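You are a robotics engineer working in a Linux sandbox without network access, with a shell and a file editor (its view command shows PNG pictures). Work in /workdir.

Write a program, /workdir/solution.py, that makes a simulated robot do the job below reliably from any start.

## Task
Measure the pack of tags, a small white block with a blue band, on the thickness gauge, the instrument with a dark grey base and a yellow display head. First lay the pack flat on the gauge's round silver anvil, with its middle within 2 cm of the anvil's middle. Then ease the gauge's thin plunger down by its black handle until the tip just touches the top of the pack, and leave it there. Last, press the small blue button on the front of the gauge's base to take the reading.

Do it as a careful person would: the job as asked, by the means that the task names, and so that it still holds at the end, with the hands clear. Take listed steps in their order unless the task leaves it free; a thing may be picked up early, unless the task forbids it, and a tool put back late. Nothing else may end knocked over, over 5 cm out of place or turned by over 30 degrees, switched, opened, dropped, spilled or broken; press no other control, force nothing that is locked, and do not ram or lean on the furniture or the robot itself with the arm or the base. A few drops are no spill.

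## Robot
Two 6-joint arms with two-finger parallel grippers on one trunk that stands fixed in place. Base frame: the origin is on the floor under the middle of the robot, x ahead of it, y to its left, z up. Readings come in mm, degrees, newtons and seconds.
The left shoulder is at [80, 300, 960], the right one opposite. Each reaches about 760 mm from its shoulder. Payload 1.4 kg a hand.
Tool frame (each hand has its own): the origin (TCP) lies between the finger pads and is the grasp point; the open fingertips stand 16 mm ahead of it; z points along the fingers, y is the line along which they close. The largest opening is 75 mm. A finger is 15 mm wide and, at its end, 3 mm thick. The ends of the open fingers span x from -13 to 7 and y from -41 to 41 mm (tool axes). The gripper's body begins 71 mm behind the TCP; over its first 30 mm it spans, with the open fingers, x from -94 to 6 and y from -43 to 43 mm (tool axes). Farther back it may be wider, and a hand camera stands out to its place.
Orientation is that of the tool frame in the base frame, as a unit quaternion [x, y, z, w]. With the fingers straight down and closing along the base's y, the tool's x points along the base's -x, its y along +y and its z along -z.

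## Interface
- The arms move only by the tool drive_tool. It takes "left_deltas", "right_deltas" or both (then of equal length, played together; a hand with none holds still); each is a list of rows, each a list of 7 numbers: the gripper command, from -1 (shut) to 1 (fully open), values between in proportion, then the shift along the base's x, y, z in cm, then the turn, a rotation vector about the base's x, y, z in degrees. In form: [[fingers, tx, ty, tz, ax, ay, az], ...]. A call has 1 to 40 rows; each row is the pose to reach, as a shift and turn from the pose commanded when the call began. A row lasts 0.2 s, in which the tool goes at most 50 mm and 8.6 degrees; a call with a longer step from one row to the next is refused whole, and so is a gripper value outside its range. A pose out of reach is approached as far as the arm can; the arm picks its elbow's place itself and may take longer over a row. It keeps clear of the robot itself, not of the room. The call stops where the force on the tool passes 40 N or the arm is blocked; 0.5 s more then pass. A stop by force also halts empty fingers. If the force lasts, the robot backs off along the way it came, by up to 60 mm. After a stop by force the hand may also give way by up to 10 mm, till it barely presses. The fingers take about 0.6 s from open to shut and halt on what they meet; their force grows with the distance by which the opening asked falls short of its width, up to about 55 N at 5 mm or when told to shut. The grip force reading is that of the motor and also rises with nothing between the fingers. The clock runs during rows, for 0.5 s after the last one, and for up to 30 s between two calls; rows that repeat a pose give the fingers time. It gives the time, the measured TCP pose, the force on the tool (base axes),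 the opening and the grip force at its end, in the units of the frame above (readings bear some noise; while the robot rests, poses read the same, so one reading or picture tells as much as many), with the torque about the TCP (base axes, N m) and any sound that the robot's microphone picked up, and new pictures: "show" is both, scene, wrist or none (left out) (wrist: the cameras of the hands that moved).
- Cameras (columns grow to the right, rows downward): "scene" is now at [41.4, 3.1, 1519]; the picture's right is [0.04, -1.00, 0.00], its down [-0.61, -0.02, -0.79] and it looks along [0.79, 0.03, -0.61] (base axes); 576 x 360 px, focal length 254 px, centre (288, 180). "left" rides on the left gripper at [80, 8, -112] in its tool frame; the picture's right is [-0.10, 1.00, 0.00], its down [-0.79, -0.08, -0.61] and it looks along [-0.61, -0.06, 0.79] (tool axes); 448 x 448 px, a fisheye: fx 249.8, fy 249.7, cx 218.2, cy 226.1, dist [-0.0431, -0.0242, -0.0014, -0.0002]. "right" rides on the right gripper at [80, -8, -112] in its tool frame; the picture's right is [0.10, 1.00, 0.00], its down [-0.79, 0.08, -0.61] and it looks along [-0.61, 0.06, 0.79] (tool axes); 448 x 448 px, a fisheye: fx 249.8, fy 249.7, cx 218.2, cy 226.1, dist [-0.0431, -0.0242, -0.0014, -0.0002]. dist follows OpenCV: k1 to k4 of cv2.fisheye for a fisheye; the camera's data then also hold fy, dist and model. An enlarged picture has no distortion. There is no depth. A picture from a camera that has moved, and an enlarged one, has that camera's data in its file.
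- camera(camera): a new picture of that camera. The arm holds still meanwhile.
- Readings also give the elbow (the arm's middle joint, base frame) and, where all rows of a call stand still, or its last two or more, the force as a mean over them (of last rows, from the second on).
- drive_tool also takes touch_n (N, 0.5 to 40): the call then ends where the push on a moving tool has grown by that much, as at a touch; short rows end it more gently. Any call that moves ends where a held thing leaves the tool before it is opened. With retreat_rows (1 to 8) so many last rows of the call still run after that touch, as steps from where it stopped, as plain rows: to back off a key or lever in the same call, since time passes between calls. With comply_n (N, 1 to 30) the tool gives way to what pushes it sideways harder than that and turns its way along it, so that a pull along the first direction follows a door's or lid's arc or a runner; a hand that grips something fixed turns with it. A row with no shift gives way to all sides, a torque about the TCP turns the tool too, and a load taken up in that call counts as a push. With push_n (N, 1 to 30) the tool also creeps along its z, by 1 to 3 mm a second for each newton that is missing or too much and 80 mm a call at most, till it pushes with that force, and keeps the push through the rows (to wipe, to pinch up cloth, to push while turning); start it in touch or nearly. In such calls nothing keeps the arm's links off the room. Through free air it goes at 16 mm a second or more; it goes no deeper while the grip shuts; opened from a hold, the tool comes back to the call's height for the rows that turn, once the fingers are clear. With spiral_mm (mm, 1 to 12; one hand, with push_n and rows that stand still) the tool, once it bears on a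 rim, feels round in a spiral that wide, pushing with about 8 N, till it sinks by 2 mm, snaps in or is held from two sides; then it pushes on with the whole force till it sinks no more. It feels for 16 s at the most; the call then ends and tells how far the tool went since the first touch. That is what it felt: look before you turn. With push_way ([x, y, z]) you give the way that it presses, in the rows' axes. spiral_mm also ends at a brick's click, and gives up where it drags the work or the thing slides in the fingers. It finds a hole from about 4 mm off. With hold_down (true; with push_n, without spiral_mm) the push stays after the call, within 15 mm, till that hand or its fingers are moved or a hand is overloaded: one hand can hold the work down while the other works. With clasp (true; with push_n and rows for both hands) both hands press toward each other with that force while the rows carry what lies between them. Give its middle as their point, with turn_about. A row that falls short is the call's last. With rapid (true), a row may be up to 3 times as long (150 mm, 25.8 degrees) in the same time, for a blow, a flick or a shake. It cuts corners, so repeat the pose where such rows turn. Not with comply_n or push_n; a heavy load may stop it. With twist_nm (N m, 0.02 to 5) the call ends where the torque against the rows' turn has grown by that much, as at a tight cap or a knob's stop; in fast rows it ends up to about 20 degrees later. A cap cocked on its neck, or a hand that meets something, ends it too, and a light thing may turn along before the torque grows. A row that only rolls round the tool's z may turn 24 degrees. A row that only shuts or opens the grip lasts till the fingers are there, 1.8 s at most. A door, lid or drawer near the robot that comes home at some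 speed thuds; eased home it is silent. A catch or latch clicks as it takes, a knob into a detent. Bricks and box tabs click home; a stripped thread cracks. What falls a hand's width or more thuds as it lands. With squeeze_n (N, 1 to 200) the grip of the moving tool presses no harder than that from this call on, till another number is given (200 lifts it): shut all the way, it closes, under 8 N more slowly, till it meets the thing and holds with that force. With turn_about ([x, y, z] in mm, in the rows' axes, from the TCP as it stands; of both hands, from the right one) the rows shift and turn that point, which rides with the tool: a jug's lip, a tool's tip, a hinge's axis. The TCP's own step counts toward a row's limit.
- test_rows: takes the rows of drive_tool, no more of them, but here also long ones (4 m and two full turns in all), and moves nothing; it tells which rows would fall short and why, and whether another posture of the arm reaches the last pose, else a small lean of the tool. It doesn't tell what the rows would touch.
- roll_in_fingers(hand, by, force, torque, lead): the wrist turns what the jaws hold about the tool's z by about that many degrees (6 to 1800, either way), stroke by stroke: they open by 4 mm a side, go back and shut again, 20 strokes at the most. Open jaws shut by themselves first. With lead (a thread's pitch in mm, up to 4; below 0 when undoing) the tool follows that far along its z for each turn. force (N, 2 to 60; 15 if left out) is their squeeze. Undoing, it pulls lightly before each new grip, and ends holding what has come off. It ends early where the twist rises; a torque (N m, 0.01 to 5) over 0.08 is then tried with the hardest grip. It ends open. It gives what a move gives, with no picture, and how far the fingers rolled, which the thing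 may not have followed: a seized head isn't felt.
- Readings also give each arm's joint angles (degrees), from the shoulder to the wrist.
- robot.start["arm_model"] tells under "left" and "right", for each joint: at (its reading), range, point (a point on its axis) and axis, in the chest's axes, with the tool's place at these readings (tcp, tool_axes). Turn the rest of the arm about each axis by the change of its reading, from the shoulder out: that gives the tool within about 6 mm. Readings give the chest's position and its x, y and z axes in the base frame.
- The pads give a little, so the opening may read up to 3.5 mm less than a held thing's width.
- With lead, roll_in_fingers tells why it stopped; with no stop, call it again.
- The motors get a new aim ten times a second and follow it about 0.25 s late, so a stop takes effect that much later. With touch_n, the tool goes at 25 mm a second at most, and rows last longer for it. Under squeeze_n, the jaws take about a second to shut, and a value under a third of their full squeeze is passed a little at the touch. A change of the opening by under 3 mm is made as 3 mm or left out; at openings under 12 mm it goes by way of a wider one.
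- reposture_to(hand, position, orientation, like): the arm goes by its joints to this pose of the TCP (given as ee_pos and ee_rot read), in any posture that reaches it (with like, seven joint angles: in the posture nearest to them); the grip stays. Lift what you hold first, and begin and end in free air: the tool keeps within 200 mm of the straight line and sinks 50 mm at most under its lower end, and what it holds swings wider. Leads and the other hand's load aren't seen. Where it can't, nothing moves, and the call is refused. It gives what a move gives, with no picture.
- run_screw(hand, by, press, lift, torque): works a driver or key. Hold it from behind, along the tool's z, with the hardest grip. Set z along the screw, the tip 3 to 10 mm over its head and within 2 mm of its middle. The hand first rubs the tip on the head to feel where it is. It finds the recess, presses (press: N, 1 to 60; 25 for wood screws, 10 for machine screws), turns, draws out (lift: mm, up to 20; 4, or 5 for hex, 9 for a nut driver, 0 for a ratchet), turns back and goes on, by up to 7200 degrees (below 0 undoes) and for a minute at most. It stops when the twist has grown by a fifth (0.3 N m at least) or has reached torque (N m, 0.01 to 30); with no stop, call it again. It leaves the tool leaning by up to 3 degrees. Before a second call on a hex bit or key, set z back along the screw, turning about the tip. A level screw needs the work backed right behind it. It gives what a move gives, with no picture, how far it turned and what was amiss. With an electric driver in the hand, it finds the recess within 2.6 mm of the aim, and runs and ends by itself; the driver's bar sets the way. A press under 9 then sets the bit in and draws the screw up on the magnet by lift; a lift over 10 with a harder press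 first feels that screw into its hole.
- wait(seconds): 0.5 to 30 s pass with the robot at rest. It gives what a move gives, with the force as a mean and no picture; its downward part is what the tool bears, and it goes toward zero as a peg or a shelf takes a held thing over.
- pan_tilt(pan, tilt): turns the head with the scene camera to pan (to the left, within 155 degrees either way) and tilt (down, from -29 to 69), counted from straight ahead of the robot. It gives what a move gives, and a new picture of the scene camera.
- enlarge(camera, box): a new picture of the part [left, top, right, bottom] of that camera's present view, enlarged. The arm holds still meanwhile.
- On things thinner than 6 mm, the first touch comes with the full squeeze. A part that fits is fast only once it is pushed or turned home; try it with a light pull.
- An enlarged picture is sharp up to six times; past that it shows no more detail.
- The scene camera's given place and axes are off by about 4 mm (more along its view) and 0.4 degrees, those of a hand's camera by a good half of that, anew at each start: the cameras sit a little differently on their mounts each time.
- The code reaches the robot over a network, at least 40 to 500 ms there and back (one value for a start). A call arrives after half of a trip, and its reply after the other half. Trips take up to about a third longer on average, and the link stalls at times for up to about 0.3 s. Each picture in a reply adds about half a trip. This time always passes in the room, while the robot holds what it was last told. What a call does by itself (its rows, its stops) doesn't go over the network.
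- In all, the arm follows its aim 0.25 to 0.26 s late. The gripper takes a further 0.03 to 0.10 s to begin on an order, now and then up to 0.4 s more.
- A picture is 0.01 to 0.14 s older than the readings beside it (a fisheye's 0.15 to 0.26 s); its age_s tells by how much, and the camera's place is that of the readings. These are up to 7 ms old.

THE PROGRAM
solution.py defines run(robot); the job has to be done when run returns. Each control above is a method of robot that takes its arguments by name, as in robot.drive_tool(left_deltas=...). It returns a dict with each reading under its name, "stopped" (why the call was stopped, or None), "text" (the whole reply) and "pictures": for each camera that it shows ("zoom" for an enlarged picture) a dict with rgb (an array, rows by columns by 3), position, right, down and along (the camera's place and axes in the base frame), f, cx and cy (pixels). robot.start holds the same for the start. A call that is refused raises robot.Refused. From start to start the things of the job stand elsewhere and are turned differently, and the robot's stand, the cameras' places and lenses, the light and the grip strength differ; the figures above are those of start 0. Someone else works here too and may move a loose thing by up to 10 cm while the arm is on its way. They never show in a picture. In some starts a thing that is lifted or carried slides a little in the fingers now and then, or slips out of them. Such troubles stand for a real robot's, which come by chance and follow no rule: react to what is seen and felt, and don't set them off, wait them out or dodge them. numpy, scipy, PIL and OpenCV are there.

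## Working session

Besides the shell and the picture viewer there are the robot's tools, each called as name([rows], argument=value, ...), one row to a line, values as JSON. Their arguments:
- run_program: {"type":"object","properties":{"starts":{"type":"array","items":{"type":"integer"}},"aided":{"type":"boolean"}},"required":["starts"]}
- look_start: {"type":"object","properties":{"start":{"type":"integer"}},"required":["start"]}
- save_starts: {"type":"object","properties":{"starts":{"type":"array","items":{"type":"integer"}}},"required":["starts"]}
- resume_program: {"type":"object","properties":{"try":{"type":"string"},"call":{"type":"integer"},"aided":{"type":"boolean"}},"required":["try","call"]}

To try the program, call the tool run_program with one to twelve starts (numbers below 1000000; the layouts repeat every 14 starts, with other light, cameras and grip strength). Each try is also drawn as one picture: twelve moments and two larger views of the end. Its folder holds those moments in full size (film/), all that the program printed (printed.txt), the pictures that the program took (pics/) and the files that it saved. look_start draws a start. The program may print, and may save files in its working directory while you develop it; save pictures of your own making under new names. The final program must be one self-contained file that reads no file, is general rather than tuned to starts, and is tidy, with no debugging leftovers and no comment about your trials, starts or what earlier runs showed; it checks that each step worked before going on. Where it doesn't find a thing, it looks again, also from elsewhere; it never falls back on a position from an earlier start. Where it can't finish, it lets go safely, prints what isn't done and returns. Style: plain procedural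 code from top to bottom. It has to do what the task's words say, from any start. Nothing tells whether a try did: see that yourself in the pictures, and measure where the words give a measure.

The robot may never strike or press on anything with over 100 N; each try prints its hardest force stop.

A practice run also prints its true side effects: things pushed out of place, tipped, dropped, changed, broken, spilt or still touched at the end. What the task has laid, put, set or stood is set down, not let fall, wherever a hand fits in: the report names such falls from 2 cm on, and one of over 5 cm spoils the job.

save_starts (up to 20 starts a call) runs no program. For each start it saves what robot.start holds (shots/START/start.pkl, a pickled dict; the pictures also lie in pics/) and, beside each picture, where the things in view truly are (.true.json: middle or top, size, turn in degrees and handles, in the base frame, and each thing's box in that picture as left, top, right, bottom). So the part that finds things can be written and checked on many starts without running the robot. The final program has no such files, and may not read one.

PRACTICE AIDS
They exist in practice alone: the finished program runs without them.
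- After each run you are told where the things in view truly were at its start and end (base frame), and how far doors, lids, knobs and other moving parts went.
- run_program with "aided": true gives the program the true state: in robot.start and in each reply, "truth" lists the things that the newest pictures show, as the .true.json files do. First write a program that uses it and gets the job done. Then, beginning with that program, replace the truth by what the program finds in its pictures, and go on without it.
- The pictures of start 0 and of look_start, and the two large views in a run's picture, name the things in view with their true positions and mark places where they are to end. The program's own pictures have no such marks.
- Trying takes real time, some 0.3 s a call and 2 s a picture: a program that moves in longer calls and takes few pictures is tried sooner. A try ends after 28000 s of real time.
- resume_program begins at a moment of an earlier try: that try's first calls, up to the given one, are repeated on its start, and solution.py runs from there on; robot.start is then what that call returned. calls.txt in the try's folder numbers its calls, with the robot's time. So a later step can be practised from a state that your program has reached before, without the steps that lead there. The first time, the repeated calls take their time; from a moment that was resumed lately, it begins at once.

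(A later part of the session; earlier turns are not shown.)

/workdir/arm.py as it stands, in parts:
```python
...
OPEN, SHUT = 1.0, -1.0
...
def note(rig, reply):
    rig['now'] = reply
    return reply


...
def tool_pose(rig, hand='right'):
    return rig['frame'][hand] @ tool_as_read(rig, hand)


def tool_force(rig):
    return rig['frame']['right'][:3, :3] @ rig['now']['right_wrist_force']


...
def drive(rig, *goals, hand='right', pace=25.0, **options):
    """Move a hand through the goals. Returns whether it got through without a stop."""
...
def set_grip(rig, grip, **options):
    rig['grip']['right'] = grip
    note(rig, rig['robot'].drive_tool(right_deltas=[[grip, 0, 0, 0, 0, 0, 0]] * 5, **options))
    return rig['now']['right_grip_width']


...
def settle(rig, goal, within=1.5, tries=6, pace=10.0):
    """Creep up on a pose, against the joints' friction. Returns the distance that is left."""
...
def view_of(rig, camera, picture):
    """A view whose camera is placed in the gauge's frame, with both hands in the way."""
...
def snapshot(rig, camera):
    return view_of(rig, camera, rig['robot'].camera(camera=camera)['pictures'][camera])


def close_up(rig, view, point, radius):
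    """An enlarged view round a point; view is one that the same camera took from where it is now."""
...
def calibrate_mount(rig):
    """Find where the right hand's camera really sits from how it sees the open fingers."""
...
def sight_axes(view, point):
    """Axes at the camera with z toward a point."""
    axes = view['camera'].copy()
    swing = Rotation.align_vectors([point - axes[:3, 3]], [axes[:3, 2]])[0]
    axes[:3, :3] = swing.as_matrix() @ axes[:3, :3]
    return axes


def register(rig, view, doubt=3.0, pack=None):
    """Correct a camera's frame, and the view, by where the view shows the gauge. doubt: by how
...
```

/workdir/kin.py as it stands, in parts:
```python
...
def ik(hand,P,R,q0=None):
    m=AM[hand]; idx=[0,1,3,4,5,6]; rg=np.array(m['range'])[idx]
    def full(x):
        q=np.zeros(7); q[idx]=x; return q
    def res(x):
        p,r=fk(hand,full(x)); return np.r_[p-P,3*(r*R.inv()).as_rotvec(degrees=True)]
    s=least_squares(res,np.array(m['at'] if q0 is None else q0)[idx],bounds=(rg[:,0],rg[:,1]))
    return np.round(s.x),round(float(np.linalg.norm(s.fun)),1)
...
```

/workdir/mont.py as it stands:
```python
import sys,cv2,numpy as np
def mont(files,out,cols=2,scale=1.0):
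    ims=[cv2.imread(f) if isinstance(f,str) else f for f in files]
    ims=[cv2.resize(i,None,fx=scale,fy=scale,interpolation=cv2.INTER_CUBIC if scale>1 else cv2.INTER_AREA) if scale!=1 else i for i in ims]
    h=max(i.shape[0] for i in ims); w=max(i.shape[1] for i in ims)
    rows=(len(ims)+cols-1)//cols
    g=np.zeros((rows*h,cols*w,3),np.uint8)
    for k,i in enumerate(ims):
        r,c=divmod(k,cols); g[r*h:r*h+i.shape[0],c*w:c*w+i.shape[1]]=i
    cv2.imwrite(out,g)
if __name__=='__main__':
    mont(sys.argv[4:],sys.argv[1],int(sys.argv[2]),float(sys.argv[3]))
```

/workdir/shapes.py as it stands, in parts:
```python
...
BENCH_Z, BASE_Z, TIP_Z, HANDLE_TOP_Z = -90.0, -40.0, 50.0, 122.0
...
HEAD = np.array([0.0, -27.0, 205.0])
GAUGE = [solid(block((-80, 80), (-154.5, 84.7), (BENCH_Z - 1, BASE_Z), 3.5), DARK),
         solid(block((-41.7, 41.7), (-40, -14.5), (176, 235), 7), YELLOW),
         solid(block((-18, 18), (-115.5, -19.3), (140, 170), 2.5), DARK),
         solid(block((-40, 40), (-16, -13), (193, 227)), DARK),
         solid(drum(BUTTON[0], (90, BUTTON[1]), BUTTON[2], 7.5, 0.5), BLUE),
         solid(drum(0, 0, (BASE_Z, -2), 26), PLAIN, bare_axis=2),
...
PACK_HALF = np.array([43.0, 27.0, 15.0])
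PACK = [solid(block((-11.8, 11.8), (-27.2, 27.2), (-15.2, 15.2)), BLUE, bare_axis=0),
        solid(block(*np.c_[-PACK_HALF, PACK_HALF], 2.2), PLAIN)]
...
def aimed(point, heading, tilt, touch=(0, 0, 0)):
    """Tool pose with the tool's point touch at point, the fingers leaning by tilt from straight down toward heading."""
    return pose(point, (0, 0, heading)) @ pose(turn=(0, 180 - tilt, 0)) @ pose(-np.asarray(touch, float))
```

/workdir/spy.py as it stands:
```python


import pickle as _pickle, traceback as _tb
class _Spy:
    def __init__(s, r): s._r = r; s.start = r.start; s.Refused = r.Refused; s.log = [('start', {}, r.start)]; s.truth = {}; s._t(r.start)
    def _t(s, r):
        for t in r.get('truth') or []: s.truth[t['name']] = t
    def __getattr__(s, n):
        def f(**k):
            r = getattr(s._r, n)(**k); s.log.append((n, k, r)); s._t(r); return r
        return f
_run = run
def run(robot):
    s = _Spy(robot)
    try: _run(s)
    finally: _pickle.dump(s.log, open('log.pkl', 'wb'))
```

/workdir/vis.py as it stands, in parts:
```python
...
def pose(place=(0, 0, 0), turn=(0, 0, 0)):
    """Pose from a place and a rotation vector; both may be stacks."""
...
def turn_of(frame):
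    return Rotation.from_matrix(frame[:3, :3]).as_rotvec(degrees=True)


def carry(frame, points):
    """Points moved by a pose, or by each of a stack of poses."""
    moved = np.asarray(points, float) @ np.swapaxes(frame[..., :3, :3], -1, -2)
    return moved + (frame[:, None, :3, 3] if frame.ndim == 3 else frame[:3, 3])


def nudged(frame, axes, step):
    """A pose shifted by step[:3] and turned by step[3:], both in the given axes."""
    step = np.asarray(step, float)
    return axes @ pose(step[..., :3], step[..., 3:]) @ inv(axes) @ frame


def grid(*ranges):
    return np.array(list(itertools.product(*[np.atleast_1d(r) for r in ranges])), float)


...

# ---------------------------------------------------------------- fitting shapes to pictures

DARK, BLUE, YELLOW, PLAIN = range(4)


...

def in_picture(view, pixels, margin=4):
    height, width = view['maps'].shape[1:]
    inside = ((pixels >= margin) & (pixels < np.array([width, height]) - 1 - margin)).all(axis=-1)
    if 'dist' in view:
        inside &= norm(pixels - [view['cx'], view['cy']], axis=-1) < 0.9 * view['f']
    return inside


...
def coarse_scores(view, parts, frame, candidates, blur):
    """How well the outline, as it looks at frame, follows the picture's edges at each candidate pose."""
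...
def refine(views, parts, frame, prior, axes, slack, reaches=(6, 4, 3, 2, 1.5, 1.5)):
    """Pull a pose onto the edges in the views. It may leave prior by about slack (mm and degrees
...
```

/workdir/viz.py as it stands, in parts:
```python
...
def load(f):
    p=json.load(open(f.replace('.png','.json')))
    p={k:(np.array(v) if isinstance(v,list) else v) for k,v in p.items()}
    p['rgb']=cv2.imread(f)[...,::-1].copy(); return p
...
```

```bash
cd /workdir; cat > /tmp/k.py <<'E'
import sys; sys.path.insert(0,'/workdir')
exec(open('vis.py').read()); exec(open('shapes.py').read())
from kin import *
def IK(hand,T,q0=None): return ik(hand,T[:3,3],Rot.from_matrix(T[:3,:3]),q0)
for a in ([620,-175],[620,-275],[670,-175],[670,-275]):
    A=pose(a+[950]); print(a)
    for h,t in ((-20,90),(-20,85),(-10,90),(-30,90)):
        print('  ',h,t,[IK('right',A@aimed(p,h,t)@pose(turn=(0,0,90))) for p in ([-4,22,116],[-4,22,96],[-100,57,116])])
E
python3 /tmp/k.py
cat > exp1.py <<'E'

np.set_printoptions(precision=1,suppress=True,linewidth=200)
def run(robot):
    a=np.array(robot.truth['thickness gauge anvil']['top'])
    rig=dict(robot=robot,now=robot.start,frame={k:pose(-a) for k in ('scene','left','right')},mount={k:np.eye(4) for k in ('scene','left','right')},grip=dict(left=OPEN,right=OPEN))
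    print(calibrate_mount(rig),rig['mount']['right'][:3,3])
    def say(tag):
        T=tool_pose(rig); print(tag,T[:3,3]-ref[:3,3],turn_of(T@inv(ref)),'F',tool_force(rig),rig['now']['stopped'],'w',rig['now']['right_grip_width'],rig['now']['right_grasp_force'],'PL',robot.truth['thickness gauge plunger']['now'],[l for l in rig['now']['text'].split('\n') if 'sound' in l or 'heard' in l or 'reach' in l])
    def raw(d,tag='',n=1,**k):
        note(rig,robot.drive_tool(right_deltas=[[rig['grip']['right'],*(np.array(d)/10*(i+1)/n),0,0,0] for i in range(n)]+[[rig['grip']['right'],*(np.array(d)/10),0,0,0]]*2,**k))
        say(tag+str(d))
    here=tool_pose(rig)
    drive(rig,aimed(here[:3,3]+[0,0,100],0,35),aimed([-200,0,60],0,53))
    L=tool_pose(rig,'left')
    drive(rig,aimed(L[:3,3]+[0,0,130],-20,35),aimed([-140,480,70],-71,58,touch=(80,8,-112)),hand='left')
    lv=snapshot(rig,'left'); register(rig,lv,9); z=close_up(rig,lv,np.array([-20,0,70.]),190); register(rig,z,2)
    register(rig,snapshot(rig,'right'),9)
    def hp(back,z=118): return aimed([-4,22,z],-20,90,(0,0,back))@pose(turn=(0,0,90))
    rig['grip']['right']=0.3
    ref=hp(100); drive(rig,ref); say('stage'); register(rig,snapshot(rig,'right'),6)
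    ref=hp(45); drive(rig,ref); print(settle(rig,ref)); register(rig,snapshot(rig,'right'),3); print(settle(rig,ref))
    ref=hp(0); drive(rig,ref,pace=10); say('in'); register(rig,snapshot(rig,'right'),3); print(settle(rig,ref)); say('in')
    close_up(rig,lv,np.array([-20,0,110.]),130)
    set_grip(rig,SHUT,squeeze_n=10,show='wrist'); say('shut')
    close_up(rig,lv,np.array([-20,0,110.]),130)
    for i in range(4): raw((0,0,-4),'down',n=4,show='wrist')
    close_up(rig,lv,np.array([-20,0,110.]),130)
    set_grip(rig,0.3,show='wrist'); say('open')
    for i in range(2): raw((0,0,0),'still',show='wrist')
    close_up(rig,lv,np.array([-20,0,110.]),130)
    z=116-robot.truth['thickness gauge plunger']['now']
    ref=hp(0,z); settle(rig,ref); snapshot(rig,'right'); say('again')
    set_grip(rig,SHUT,squeeze_n=10,show='wrist'); say('shut')
    for i in range(5): raw((0,0,-4),'down',n=4,show='wrist')
    for i in range(10): raw((0,0,8),'up',n=4,show='wrist')
    set_grip(rig,0.3,show='wrist'); say('open')
    close_up(rig,lv,HEAD,60)
E
cat vis.py shapes.py arm.py exp1.py spy.py > solution.py
```

```text
[620, -175]
   -20 90 [(array([ 23.,  25., 111., -46., 133.,  90.]), 0.0), (array([ 23.,  27., 113., -50., 133.,  90.]), 0.0), (array([ 34.,  12., 129., -51., 144.,  90.]), 0.0)]
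   -20 85 [(array([ 23.,  22., 109., -34., 133.,  95.]), 0.0), (array([ 23.,  24., 111., -38., 133.,  95.]), 0.0), (array([ 34.,   9., 126., -36., 144.,  97.]), 0.0)]
   -10 90 [(array([ 19.,  23., 114., -47., 119.,  90.]), 0.0), (array([ 19.,  25., 116., -51., 119.,  90.]), 0.0), (array([ 30.,   9., 133., -52., 130.,  90.]), 0.0)]
   -30 90 [(array([ 26.,  28., 106., -44., 146.,  90.]), 0.0), (array([ 26.,  30., 108., -48., 146.,  90.]), 0.0), (array([ 38.,  16., 124., -50., 158.,  90.]), 0.0)]
[620, -275]
   -20 90 [(array([  9.,  19., 119., -48., 119.,  90.]), 0.0), (array([  9.,  22., 121., -53., 119.,  90.]), 0.0), (array([ 19.,   3., 139., -52., 129.,  90.]), 0.0)]
   -20 85 [(array([  9.,  17., 116., -38., 119.,  93.]), 0.0), (array([  9.,  19., 118., -42., 119.,  93.]), 0.0), (array([ 19.,  -0., 136., -40., 128.,  94.]), 0.0)]
   -10 90 [(array([  5.,  19., 120., -49., 105.,  90.]), 0.0), (array([  5.,  21., 122., -53., 105.,  90.]), 0.0), (array([ 13.,   1., 141., -53., 113.,  90.]), 0.0)]
   -30 90 [(array([ 13.,  21., 116., -47., 133.,  90.]), 0.0), (array([ 13.,  24., 118., -52., 133.,  90.]), 0.0), (array([ 23.,   6., 136., -52., 143.,  90.]), 0.0)]
[670, -175]
   -20 90 [(array([ 20.,  33.,  97., -41., 130.,  90.]), 0.0), (array([ 20.,  35.,  99., -45., 130.,  90.]), 0.0), (array([ 30.,  20., 118., -48., 140.,  90.]), 0.0)]
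   -20 85 [(array([ 20.,  31.,  95., -30., 130.,  94.]), 0.0), (array([ 20.,  33.,  97., -34., 130.,  94.]), 0.0), (array([ 30.,  17., 115., -35., 140.,  96.]), 0.0)]
   -10 90 [(array([ 17.,  32., 100., -42., 117.,  90.]), 0.0), (array([ 17.,  34., 102., -46., 117.,  90.]), 0.0), (array([ 26.,  17., 122., -49., 126.,  90.]), 0.0)]
   -30 90 [(array([ 24.,  37.,  92., -39., 144.,  90.]), 0.0), (array([ 24.,  39.,  94., -42., 144.,  90.]), 0.0), (array([ 33.,  24., 113., -46., 153.,  90.]), 0.0)]
[670, -275]
   -20 90 [(array([  8.,  29., 105., -44., 118.,  90.]), 0.0), (array([  8.,  31., 107., -48., 118.,  90.]), 0.0), (array([ 16.,  12., 128., -51., 126.,  90.]), 0.0)]
   -20 85 [(array([  8.,  27., 103., -34., 118.,  93.]), 0.0), (array([  8.,  29., 105., -38., 118.,  93.]), 0.0), (array([ 16.,  10., 126., -39., 126.,  94.]), 0.0)]
   -10 90 [(array([  4.,  28., 106., -44., 104.,  90.]), 0.0), (array([  4.,  30., 108., -48., 104.,  90.]), 0.0), (array([ 11.,  11., 130., -51., 111.,  90.]), 0.0)]
   -30 90 [(array([ 12.,  31., 102., -43., 132.,  90.]), 0.0), (array([ 12.,  33., 104., -46., 132.,  90.]), 0.0), (array([ 20.,  15., 125., -50., 140.,  90.]), 0.0)]
```

run_program(starts=[6], aided=true)

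```text
start 6: the program ran to its end; ended at 90 s after 55 calls; force stops 0; side effects: none; picture: runs/007_start6/film.png
truly, at the start (base frame, mm): blank tag pack middle [561.0, 42.0, 875.0], turned -180.0 degrees; thickness gauge anvil top [620.0, -175.0, 950.0], turned 90.0 degrees; thickness gauge plunger middle [620.0, -166.0, 1066.0], slid to 0.1 (shut 0.0, open 50.0); thickness gauge read button middle [580.0, -83.0, 891.0], slid to -0.0 (shut 0.0, open 3.0); tool unit top drawer middle [700.0, 139.0, 728.0], slid to 0.0 (shut 0.0, open 408.0); chip tray middle [770.0, -363.0, 864.0], turned 175.0 degrees; spray bottle middle [771.0, -433.0, 995.0], turned 180.0 degrees; wafer carrier middle [790.0, -173.0, 867.0], turned 170.0 degrees
truly, at the end (base frame, mm): blank tag pack middle [561.0, 42.0, 875.0], turned -180.0 degrees; thickness gauge anvil top [620.0, -175.0, 950.0], turned 90.0 degrees; thickness gauge plunger middle [620.0, -166.0, 1066.0], slid to 0.1 (shut 0.0, open 50.0); thickness gauge read button middle [580.0, -83.0, 891.0], slid to -0.0 (shut 0.0, open 3.0); wafer carrier middle [790.0, -173.0, 867.0], turned 170.0 degrees; wafer tweezers middle [820.0, -37.0, 864.0], turned 110.0 degrees; chip tray middle [770.0, -363.0, 864.0], turned 175.0 degrees; lid middle [920.0, -253.0, 986.0], turned 180.0 degrees; spray bottle middle [771.0, -433.0, 995.0], turned 180.0 degrees; second spray bottle trigger middle [807.0, -433.0, 1085.0], turned to -0.0 degrees (shut 0.0, open 20.0); tool unit top drawer middle [700.0, 139.0, 728.0], slid to 0.0 (shut 0.0, open 408.0); photoresist bottle middle [920.0, -253.0, 926.0], turned 180.0 degrees; oxidised wafer middle [969.0, -11.0, 900.0], turned 137.0 degrees; swab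 tub middle [890.0, -443.0, 929.0], turned -180.0 degrees; yellow wafer stand middle [970.0, -10.0, 880.0], turned 90.0 degrees
truly, parts that move: thickness gauge plunger slides from 0 (shut) to 50 (open) mm: 0.1 at the start, -0 to 42.9 on the way, 0.1 at the end; thickness gauge read button slides from 0 (shut) to 3 (open) mm: -0 at the start, -0 to -0 on the way, -0 at the end; tool unit top drawer slides from 0 (shut) to 408 (open) mm: 0 at the start, 0 to 0 on the way, 0 at the end; second spray bottle trigger turns from 0 (shut) to 20 (open) degrees: -0 at the start, -0 to -0 on the way, -0 at the end
 w 11.8 18.4 PL -0.0 []
down(0, 0, -4) [ 0.7 -0.9 -1.5] [-0.1  0.1 -0.2] F [ 0.5  0.5 -0.1] None w 11.8 18.8 PL -0.0 []
down(0, 0, -4) [ 0.6 -1.  -1.6] [ 0.1 -0.  -0.2] F [3.4 0.9 2.1] None w 11.8 18.4 PL 0.0 []
down(0, 0, -4) [ 0.9 -1.1 -2.5] [ 0.  -0.4 -0.2] F [-0.3  0.9  2.8] None w 11.8 19.0 PL 0.5 []
down(0, 0, -4) [ 0.8 -1.  -5.6] [ 0.  -0.6 -0.2] F [1.8 0.7 2.8] None w 11.8 18.5 PL 3.6 []
open [ 1.2 -0.9 -5.6] [ 0.2 -1.  -0.3] F [0.4 0.6 2.3] None w 48.8 0.3 PL 21.8 []
still(0, 0, 0) [ 1.1 -0.9 -5.8] [ 0.2 -0.9 -0.3] F [0.5 0.1 1.6] None w 48.8 0.0 PL 22.0 []
still(0, 0, 0) [ 1.1 -0.9 -6. ] [ 0.2 -0.9 -0.3] F [0.8 1.3 2.4] None w 48.8 0.0 PL 22.2 []
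again [-0.2 -1.1 -0.6] [-0.2  0.3 -0.3] F [ 0.2 -0.2  2.1] None w 48.8 0.1 PL 41.2 []
shut [-0.8 -1.2 -2. ] [-0.2  0.3 -0.2] F [-0.7 -0.4  1.1] None w 11.8 16.9 PL 24.1 []
down(0, 0, -4) [-0.4 -1.6 -5.2] [-0.1  0.1 -0.2] F [0.3 0.5 2.5] None w 11.8 17.5 PL 27.2 []
down(0, 0, -4) [-0.8 -0.7 -8.1] [ 0.   0.1 -0.1] F [-0.3 -0.6  1.7] None w 11.8 16.4 PL 30.1 []
down(0, 0, -4) [ -0.4  -1.1 -11.9] [-0.1  0.1 -0.2] F [-0.3 -1.   3.9] None w 11.9 11.2 PL 34.0 []
down(0, 0, -4) [ -0.   -1.4 -15.4] [-0.1  0.1 -0.3] F [-3.3 -0.8  1.7] None w 11.9 11.2 PL 37.2 []
down(0, 0, -4) [  0.2  -0.9 -20.6] [-0.   0.3 -0.3] F [-2.6 -0.1  1.1] None w 11.9 11.3 PL 42.5 []
up(0, 0, 8) [  0.1  -0.7 -20.6] [-0.   0.3 -0.3] F [-2.1 -0.6  0.4] None w 11.9 10.4 PL 42.9 []
up(0, 0, 8) [ -0.1  -0.8 -19.3] [ 0.1  0.7 -0.3] F [-1.4 -0.7 -0.6] None w 11.9 11.0 PL 41.9 []
up(0, 0, 8) [ -0.1  -1.4 -10.3] [ 0.1  0.7 -0.3] F [-2.  -0.9  0.9] None w 11.9 11.4 PL 32.9 []
up(0, 0, 8) [-0.5 -1.6 -3. ] [ 0.1  0.7 -0.3] F [-1.5 -1.1  0.9] None w 11.9 11.3 PL 25.7 []
up(0, 0, 8) [-1.  -1.6  3.8] [ 0.1  0.9 -0.4] F [-2.  -1.1 -2.3] None w 12.0 11.2 PL 18.6 []
up(0, 0, 8) [-1.3 -1.8 12.1] [ 0.1  0.9 -0.4] F [-0.3  0.4 -2.9] None w 12.0 11.9 PL 10.6 []
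up(0, 0, 8) [-1.5 -1.8 18.4] [ 0.   0.8 -0.3] F [-2.7  0.3 -4.3] None w 12.0 11.9 PL 4.3 []
up(0, 0, 8) [-1.3 -2.  22.8] [-0.1  1.5 -0.3] F [-3.2  0.1 -4.2] None w 12.1 12.2 PL -0.0 []
up(0, 0, 8) [-1.2 -2.5 23.1] [-0.2  2.4 -0.5] F [-2.3 -0.5 -5.4] None w 12.4 13.8 PL -0.0 []
up(0, 0, 8) [-1.8 -2.6 23.5] [-0.8  3.9 -0.3] F [-2.3 -1.2 -5.9] None w 12.9 12.4 PL -0.0 []
open [-2.2 -2.  23. ] [-0.7  3.9 -0.4] F [ 0.3  0.  -0.1] None w 48.8 0.0 PL 0.1 ["right hand out of reach, approached as far as the arm can: row 1 (row 1: the arm can't take that pose from this posture; short by 0.0 mm and 3.0 degrees)"]
```

```bash
cd /workdir; head -16 runs/007_start6/printed.txt | cut -c1-200; ls runs/007_start6/pics/*.png | tr '\n' ' ' | sed 's#runs/007_start6/pics/##g'
```

```text
True [ 0.5  0.9 -0.8]
  reg left 107 153 [-5.6  6.5 -9.7] [-1.2  1.4  1.4]
  reg left 234 327 [-0.4 -1.  -1. ] [ 0.   0.3 -0.1]
  reg right 153 187 [-7.   0.5  3.8] [-1.7  2.3  0.1]
stage [-2.4  0.4 -6.6] [-0.8  0.7  0.4] F [-3.9 -4.2  0.8] None w 49.0 0.1 PL 0.1 []
  reg right 175 225 [-0.7 -0.  -1. ] [ 0.1  0.1 -0.2]
0.961151771510408
  reg right 153 201 [ 0.7  2.3 -1.9] [ 0.3 -0.   0.1]
1.0567696982344752
in [-5.4 -1.2  6.4] [ 0.4 -0.5 -0.1] F [-4.  -0.7  0.5] None w 49.0 0.1 PL 0.1 []
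  reg right 149 199 [-0.4  0.9 -0.6] [ 0.1  0.  -0. ]
1.3405860136762964
in [ 0.9 -0.5 -0.9] [-0.  0.  0.] F [ 1.1  0.  -1.2] None w 49.0 0.1 PL 0.1 []
shut [ 0.5 -0.4 -1.4] [-0.1  0.1 -0.2] F [ 1.6 -0.3 -0.6] None w 11.8 18.4 PL -0.0 []
down(0, 0, -4) [ 0.7 -0.9 -1.5] [-0.1  0.1 -0.2] F [ 0.5  0.5 -0.1] None w 11.8 18.8 PL -0.0 []
down(0, 0, -4) [ 0.6 -1.  -1.6] [ 0.1 -0.  -0.2] F [3.4 0.9 2.1] None w 11.8 18.4 PL 0.0 []
000_left.png 000_right.png 000_scene.png 001_right.png 005_left.png 006_zoom.png 007_right.png 010_right.png 018_right.png 022_right.png 029_zoom.png 030_right.png 031_zoom.png 032_right.png 034_right.png 035_right.png 036_right.png 038_zoom.png 039_right.png 040_right.png 041_right.png 043_zoom.png 045_right.png 046_right.png 048_right.png 049_right.png 050_right.png 052_right.png 053_right.png 054_right.png 056_right.png 057_right.png 058_right.png 060_right.png 061_right.png 062_right.png 064_right.png 065_right.png 066_right.png 068_right.png 069_zoom.png 
```

```bash
cd /workdir; P=runs/007_start6/pics; python3 mont.py m.png 4 1 $P/010_right.png $P/018_right.png $P/022_right.png $P/030_right.png $P/006_zoom.png $P/029_zoom.png $P/043_zoom.png $P/056_right.png
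```

```text
(no output)
```

View /workdir/m.png

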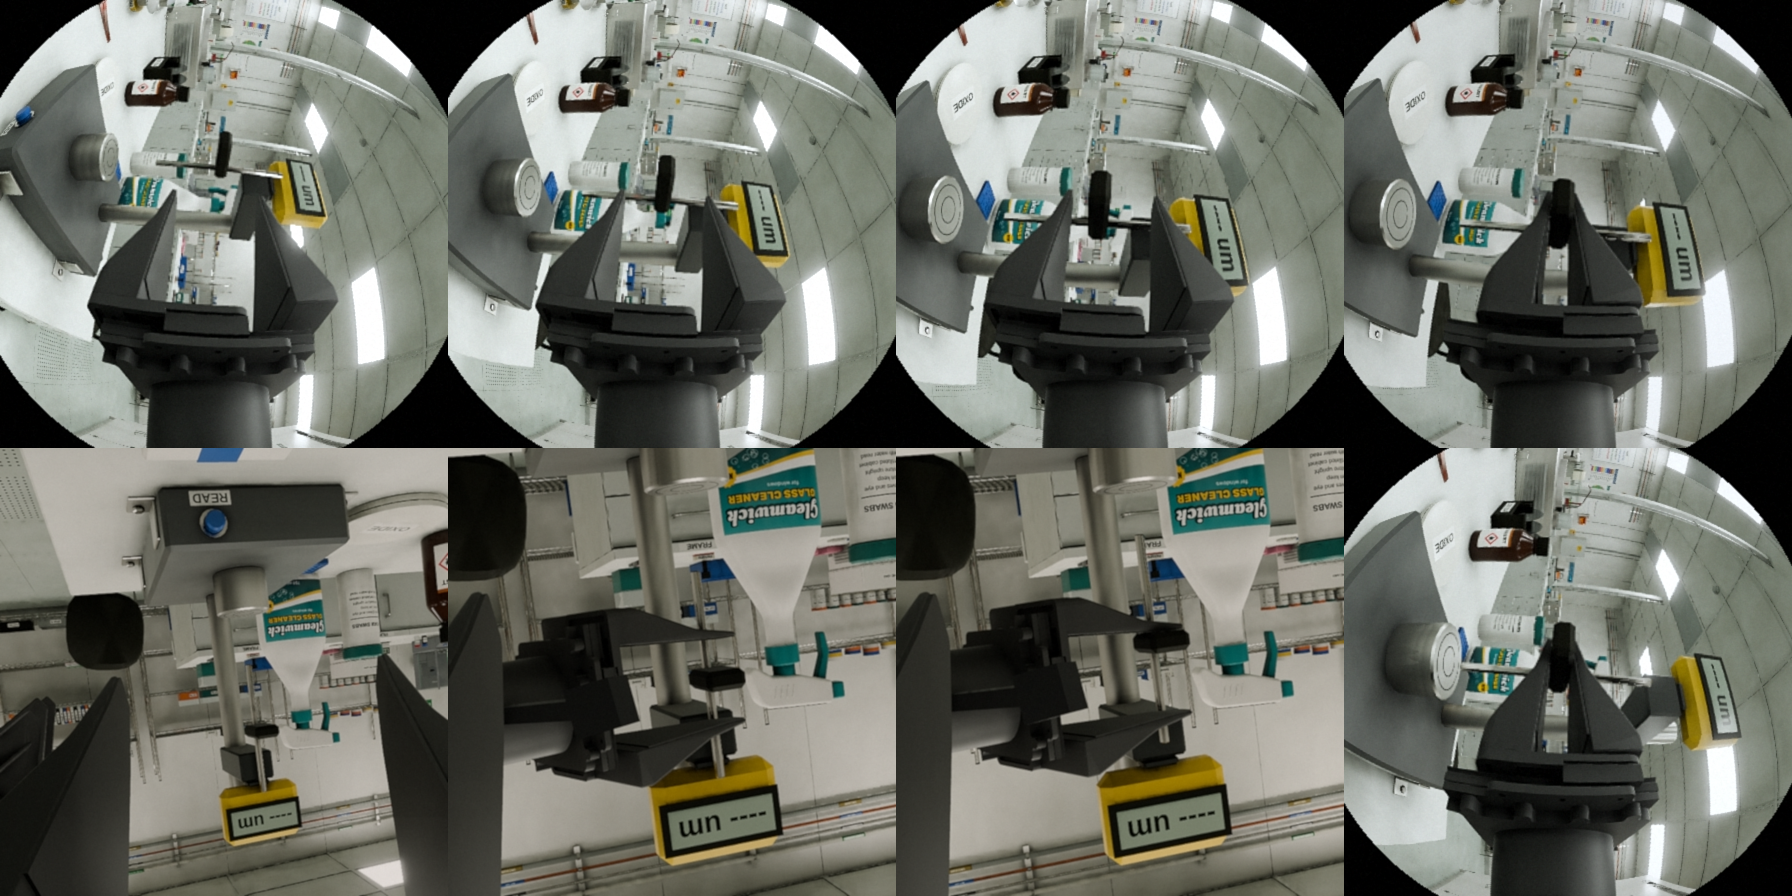

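```bash
cd /workdir; python3 - <<'E'
s=open('vis.py').read()
s=s.replace('''

# ---------------------------------------------------------------- fitting shapes to pictures
''','''

def clearance(parts, others):
    """The widest gap that a face leaves between the two nearest parts; below 0 where they overlap."""
    def gap(a, b):
        return (b['corners'] @ a['bounds'][:, :3].T + a['bounds'][:, 3]).min(axis=0).max()
    return min(max(gap(a, b), gap(b, a)) for a in parts for b in others)


# ---------------------------------------------------------------- fitting shapes to pictures
''')
s=s.replace('''

def in_picture(''','''

def ray(view, pixel):
    """The direction in which a pixel looks."""
    flat = (pixel + 0.5 - [view['cx'], view['cy']]) / view['f']
    radius = norm(flat) + 1e-9
    angle = np.arctan(radius)
    if 'dist' in view:
        angles = np.linspace(0, 1.3, 60)
        angle = np.interp(radius, angles * np.polyval(np.r_[view['dist'][::-1], 1], angles ** 2), angles)
    return view['camera'][:3, :3] @ np.r_[flat / radius * np.sin(angle), np.cos(angle)]


def patches(view, tone):
    """Direction and apparent size (radians) of the largest patches of a colour."""
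    mask = cv2.morphologyEx((view['maps'][tone] > 0.2).astype(np.uint8), cv2.MORPH_OPEN, np.ones((2, 2), np.uint8))
    _, _, stats, middles = cv2.connectedComponentsWithStats(mask)
    largest = 1 + np.argsort(-stats[1:, cv2.CC_STAT_AREA])[:20]
    return [(ray(view, middles[i]), np.sqrt(stats[i, cv2.CC_STAT_AREA]) / view['f']) for i in largest]


def in_picture(''')
open('vis.py','w').write(s)
E
cat > find.py <<'E'


# ---------------------------------------------------------------- finding the things

def guess_gauge(view):
    """Likely poses of the gauge, best first, from the yellow patches that could be its head."""
    eye = view['camera'][:3, 3]
    guesses = []
    for direction, size in patches(view, YELLOW):
        best = (0, None)
        for distance, yaw in grid(np.arange(520, 960, 30), np.arange(-45, 46, 15)):
            head = eye + distance * direction
            if not (15 < size * distance < 90 and 1000 < head[2] < 1300):
                continue
            frame = pose(head, (0, 0, yaw)) @ pose(-HEAD)
            steps = np.arange(-24, 25, 8)
            candidates = nudged(frame, sight_axes(view, head), grid(steps, steps, 0, 0, 0, 0))
            scores = coarse_scores(view, GAUGE, frame, candidates, 2)
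            best = max(best, (scores.max(), candidates[np.argmax(scores)]), key=lambda guess: guess[0])
        guesses.append(best)
    return [frame for score, frame in sorted(guesses, key=lambda guess: -guess[0]) if score > 0.12]


def support_under(place):
    """Height of what a thing rests on at this place."""
    if np.hypot(place[0], place[1]) < 26:
        return 0.0
    return BASE_Z if abs(place[0]) < 80 and -155 < place[1] < 85 else BENCH_Z


def pack_score(found, expected):
    """How fully the pack's outline was found; the band counts most."""
    return (found / (expected + 2)) @ [0.65, 0.35]


def spot_pack(view, rests):
    """The pack's pose as it rests somewhere round the gauge, or None. rests: the turns that it may lie in."""
    eye = view['camera'][:3, 3]
    guesses = []
    for (direction, size), level, rest in itertools.product(patches(view, BLUE), (BENCH_Z, BASE_Z, 0.0), rests):
        half_height = abs(pose(turn=rest)[2, :3]) @ PACK_HALF
        distance = (level + half_height + 8 - eye[2]) / (direction[2] - 1e-9)
        place = eye + distance * direction
        if not (10 < size * distance < 60 and norm(place[:2] - [0, 100]) < 380):
            continue
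        axes = pose([*place[:2], level + half_height], (0, 0, np.degrees(np.arctan2(direction[1], direction[0]))))
        places = carry(axes, grid(np.arange(-48, 49, 4), np.arange(-12, 13, 3), 0))
        places = places[[support_under(p) == level for p in places]]
        for yaw in range(0, 180, 15) if len(places) else ():
            turn = pose(turn=(0, 0, yaw)) @ pose(turn=rest)
            candidates = pose(places) @ turn
            scores = coarse_scores(view, PACK, pose(axes[:3, 3]) @ turn, candidates, max(2, round(2.5 * view['f'] / distance)))
            guesses.append((scores.max(), candidates[np.argmax(scores)]))
    fits = [refine([view], PACK, frame, frame, pose(frame[:3, 3]), [12, 12, 2, 0.7, 0.7, 12], (6, 6, 4, 4, 3, 2, 1.5, 1.5))
            for _, frame in sorted(guesses, key=lambda guess: -guess[0])[:5]]
    frame, found, expected = max(fits, key=lambda fit: pack_score(*fit[1:]), default=(None, np.zeros(2), np.zeros(2)))
    print('  pack', view['source'], np.round(found), expected, round(pack_score(found, expected), 2), None if frame is None else (np.round(frame[:3, 3], 1), np.round(turn_of(frame), 1)))  # DEV
    return frame if pack_score(found, expected) > 0.55 else None
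E
cat > t2.py <<'E'
import pickle,glob,json,time,sys
for f in ('vis','shapes','arm','find'): exec(open(f+'.py').read())
np.set_printoptions(precision=1,suppress=True,linewidth=200)
for n in range(0,14):
    s=pickle.load(open(f'shots/{n}/start.pkl','rb'))
    tr={t['name']:t for t in (lambda j: j if isinstance(j,list) else j.get('things',j))(json.load(open(f'shots/{n}/pics/000_scene.true.json')))}
    rig=dict(now=s,frame={k:np.eye(4) for k in ('scene','left','right')},mount={k:np.eye(4) for k in ('scene','left','right')})
    v=view_of(rig,'scene',s['pictures']['scene']); t=time.time()
    g=guess_gauge(v)
    print(n,tr.get('thickness gauge anvil',{}).get('top'),[(f[:3,3],round(turn_of(f)[2])) for f in g],round(time.time()-t,1))
E
python3 t2.py; python3 - <<'E'
import pickle
L=pickle.load(open('/workdir/runs/004_start2/log.pkl','rb'))
print([(t,list(r.get('pictures',{}))) for t,r in L])
E
```

```text
0 [670.0, -225.0, 950.0] [(array([ 687.6, -232.2,  942.8]), 0)] 1.0
1 [620.0, -175.0, 950.0] [(array([ 636.1, -177. ,  945.7]), 0)] 0.6
2 [670.0, -175.0, 950.0] [(array([ 672. , -176.5,  938. ]), 0), (array([ 866.3, -203.1, 1057.5]), 30), (array([666.3,  -3.8, 864.6]), 45)] 1.2
3 [620.0, -275.0, 950.0] [(array([ 627.9, -291.7,  940.8]), 0), (array([ 925.3, -243.8, 1067.5]), -30), (array([410.6,   6.3, 829.5]), 0), (array([717.1, -92.5, 810.6]), 0)] 1.2
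4 [620.0, -225.0, 950.0] [(array([ 646.2, -235.1,  930.7]), 0), (array([418.3,  48.5, 824.7]), 0), (array([594.5, -34.7, 935.7]), 0)] 1.2
5 [620.0, -225.0, 950.0] [(array([ 619.8, -226.7,  950.9]), 0), (array([ 910.7, -211.5, 1066.9]), 0)] 1.2
6 [620.0, -175.0, 950.0] [(array([ 628.3, -172.5,  944.5]), 0), (array([ 876.6, -149.2, 1050.8]), -45), (array([709.5,  37.4, 801. ]), 15), (array([318.3,  86.3, 877.3]), 0)] 0.9
7 [620.0, -175.0, 950.0] [(array([ 606.1, -163.7,  948.4]), 0), (array([ 855.8, -193.1, 1022.8]), 45), (array([468.5,   3.6, 990.3]), 45)] 1.2
8 [620.0, -225.0, 950.0] [(array([ 619.5, -220.9,  946.2]), 0)] 0.9
9 [620.0, -225.0, 950.0] [(array([ 626.8, -219.9,  942.4]), 0), (array([ 802.7, -214.9, 1049.2]), 30), (array([416.9,  65.6, 835.6]), 0)] 1.4
10 [620.0, -225.0, 950.0] [(array([ 630.2, -225.2,  953. ]), 0)] 1.0
11 [620.0, -225.0, 950.0] [(array([ 621.3, -225.2,  949.8]), 0), (array([ 892.1, -223.8, 1043.8]), 30), (array([746.3, -48.7, 791. ]), 0)] 0.7
12 [620.0, -175.0, 950.0] [(array([ 626.9, -174.9,  932.6]), 0), (array([ 894.2, -194.3, 1035.2]), 30), (array([ 830.1, -318. , 1086.5]), 45)] 1.1
13 [620.0, -275.0, 950.0] [(array([ 629.8, -289.9,  941.2]), 0)] 0.5
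[('start', ['scene', 'right', 'left']), ('move', []), ('move', []), ('scene', ['scene']), ('scene_gauge', ['zoom']), ('scene_pack', ['zoom']), ('move', []), ('move', ['scene', 'right']), ('pack_far', ['scene', 'right']), ('pack_far_z', ['zoom']), ('move', ['right']), ('pack_near', ['right']), ('pack_near_z', ['zoom']), ('move', []), ('move', ['right']), ('anvil', ['right']), ('anvil_z', ['zoom']), ('move', ['scene', 'left']), ('left', ['scene', 'left']), ('left_gauge', ['zoom']), ('left_anvil', ['zoom']), ('move', ['right']), ('handle', ['right']), ('handle_z', ['zoom']), ('left_handle', ['zoom']), ('move', []), ('move', ['scene', 'right']), ('button', ['scene', 'right']), ('button_z', ['zoom'])]
```

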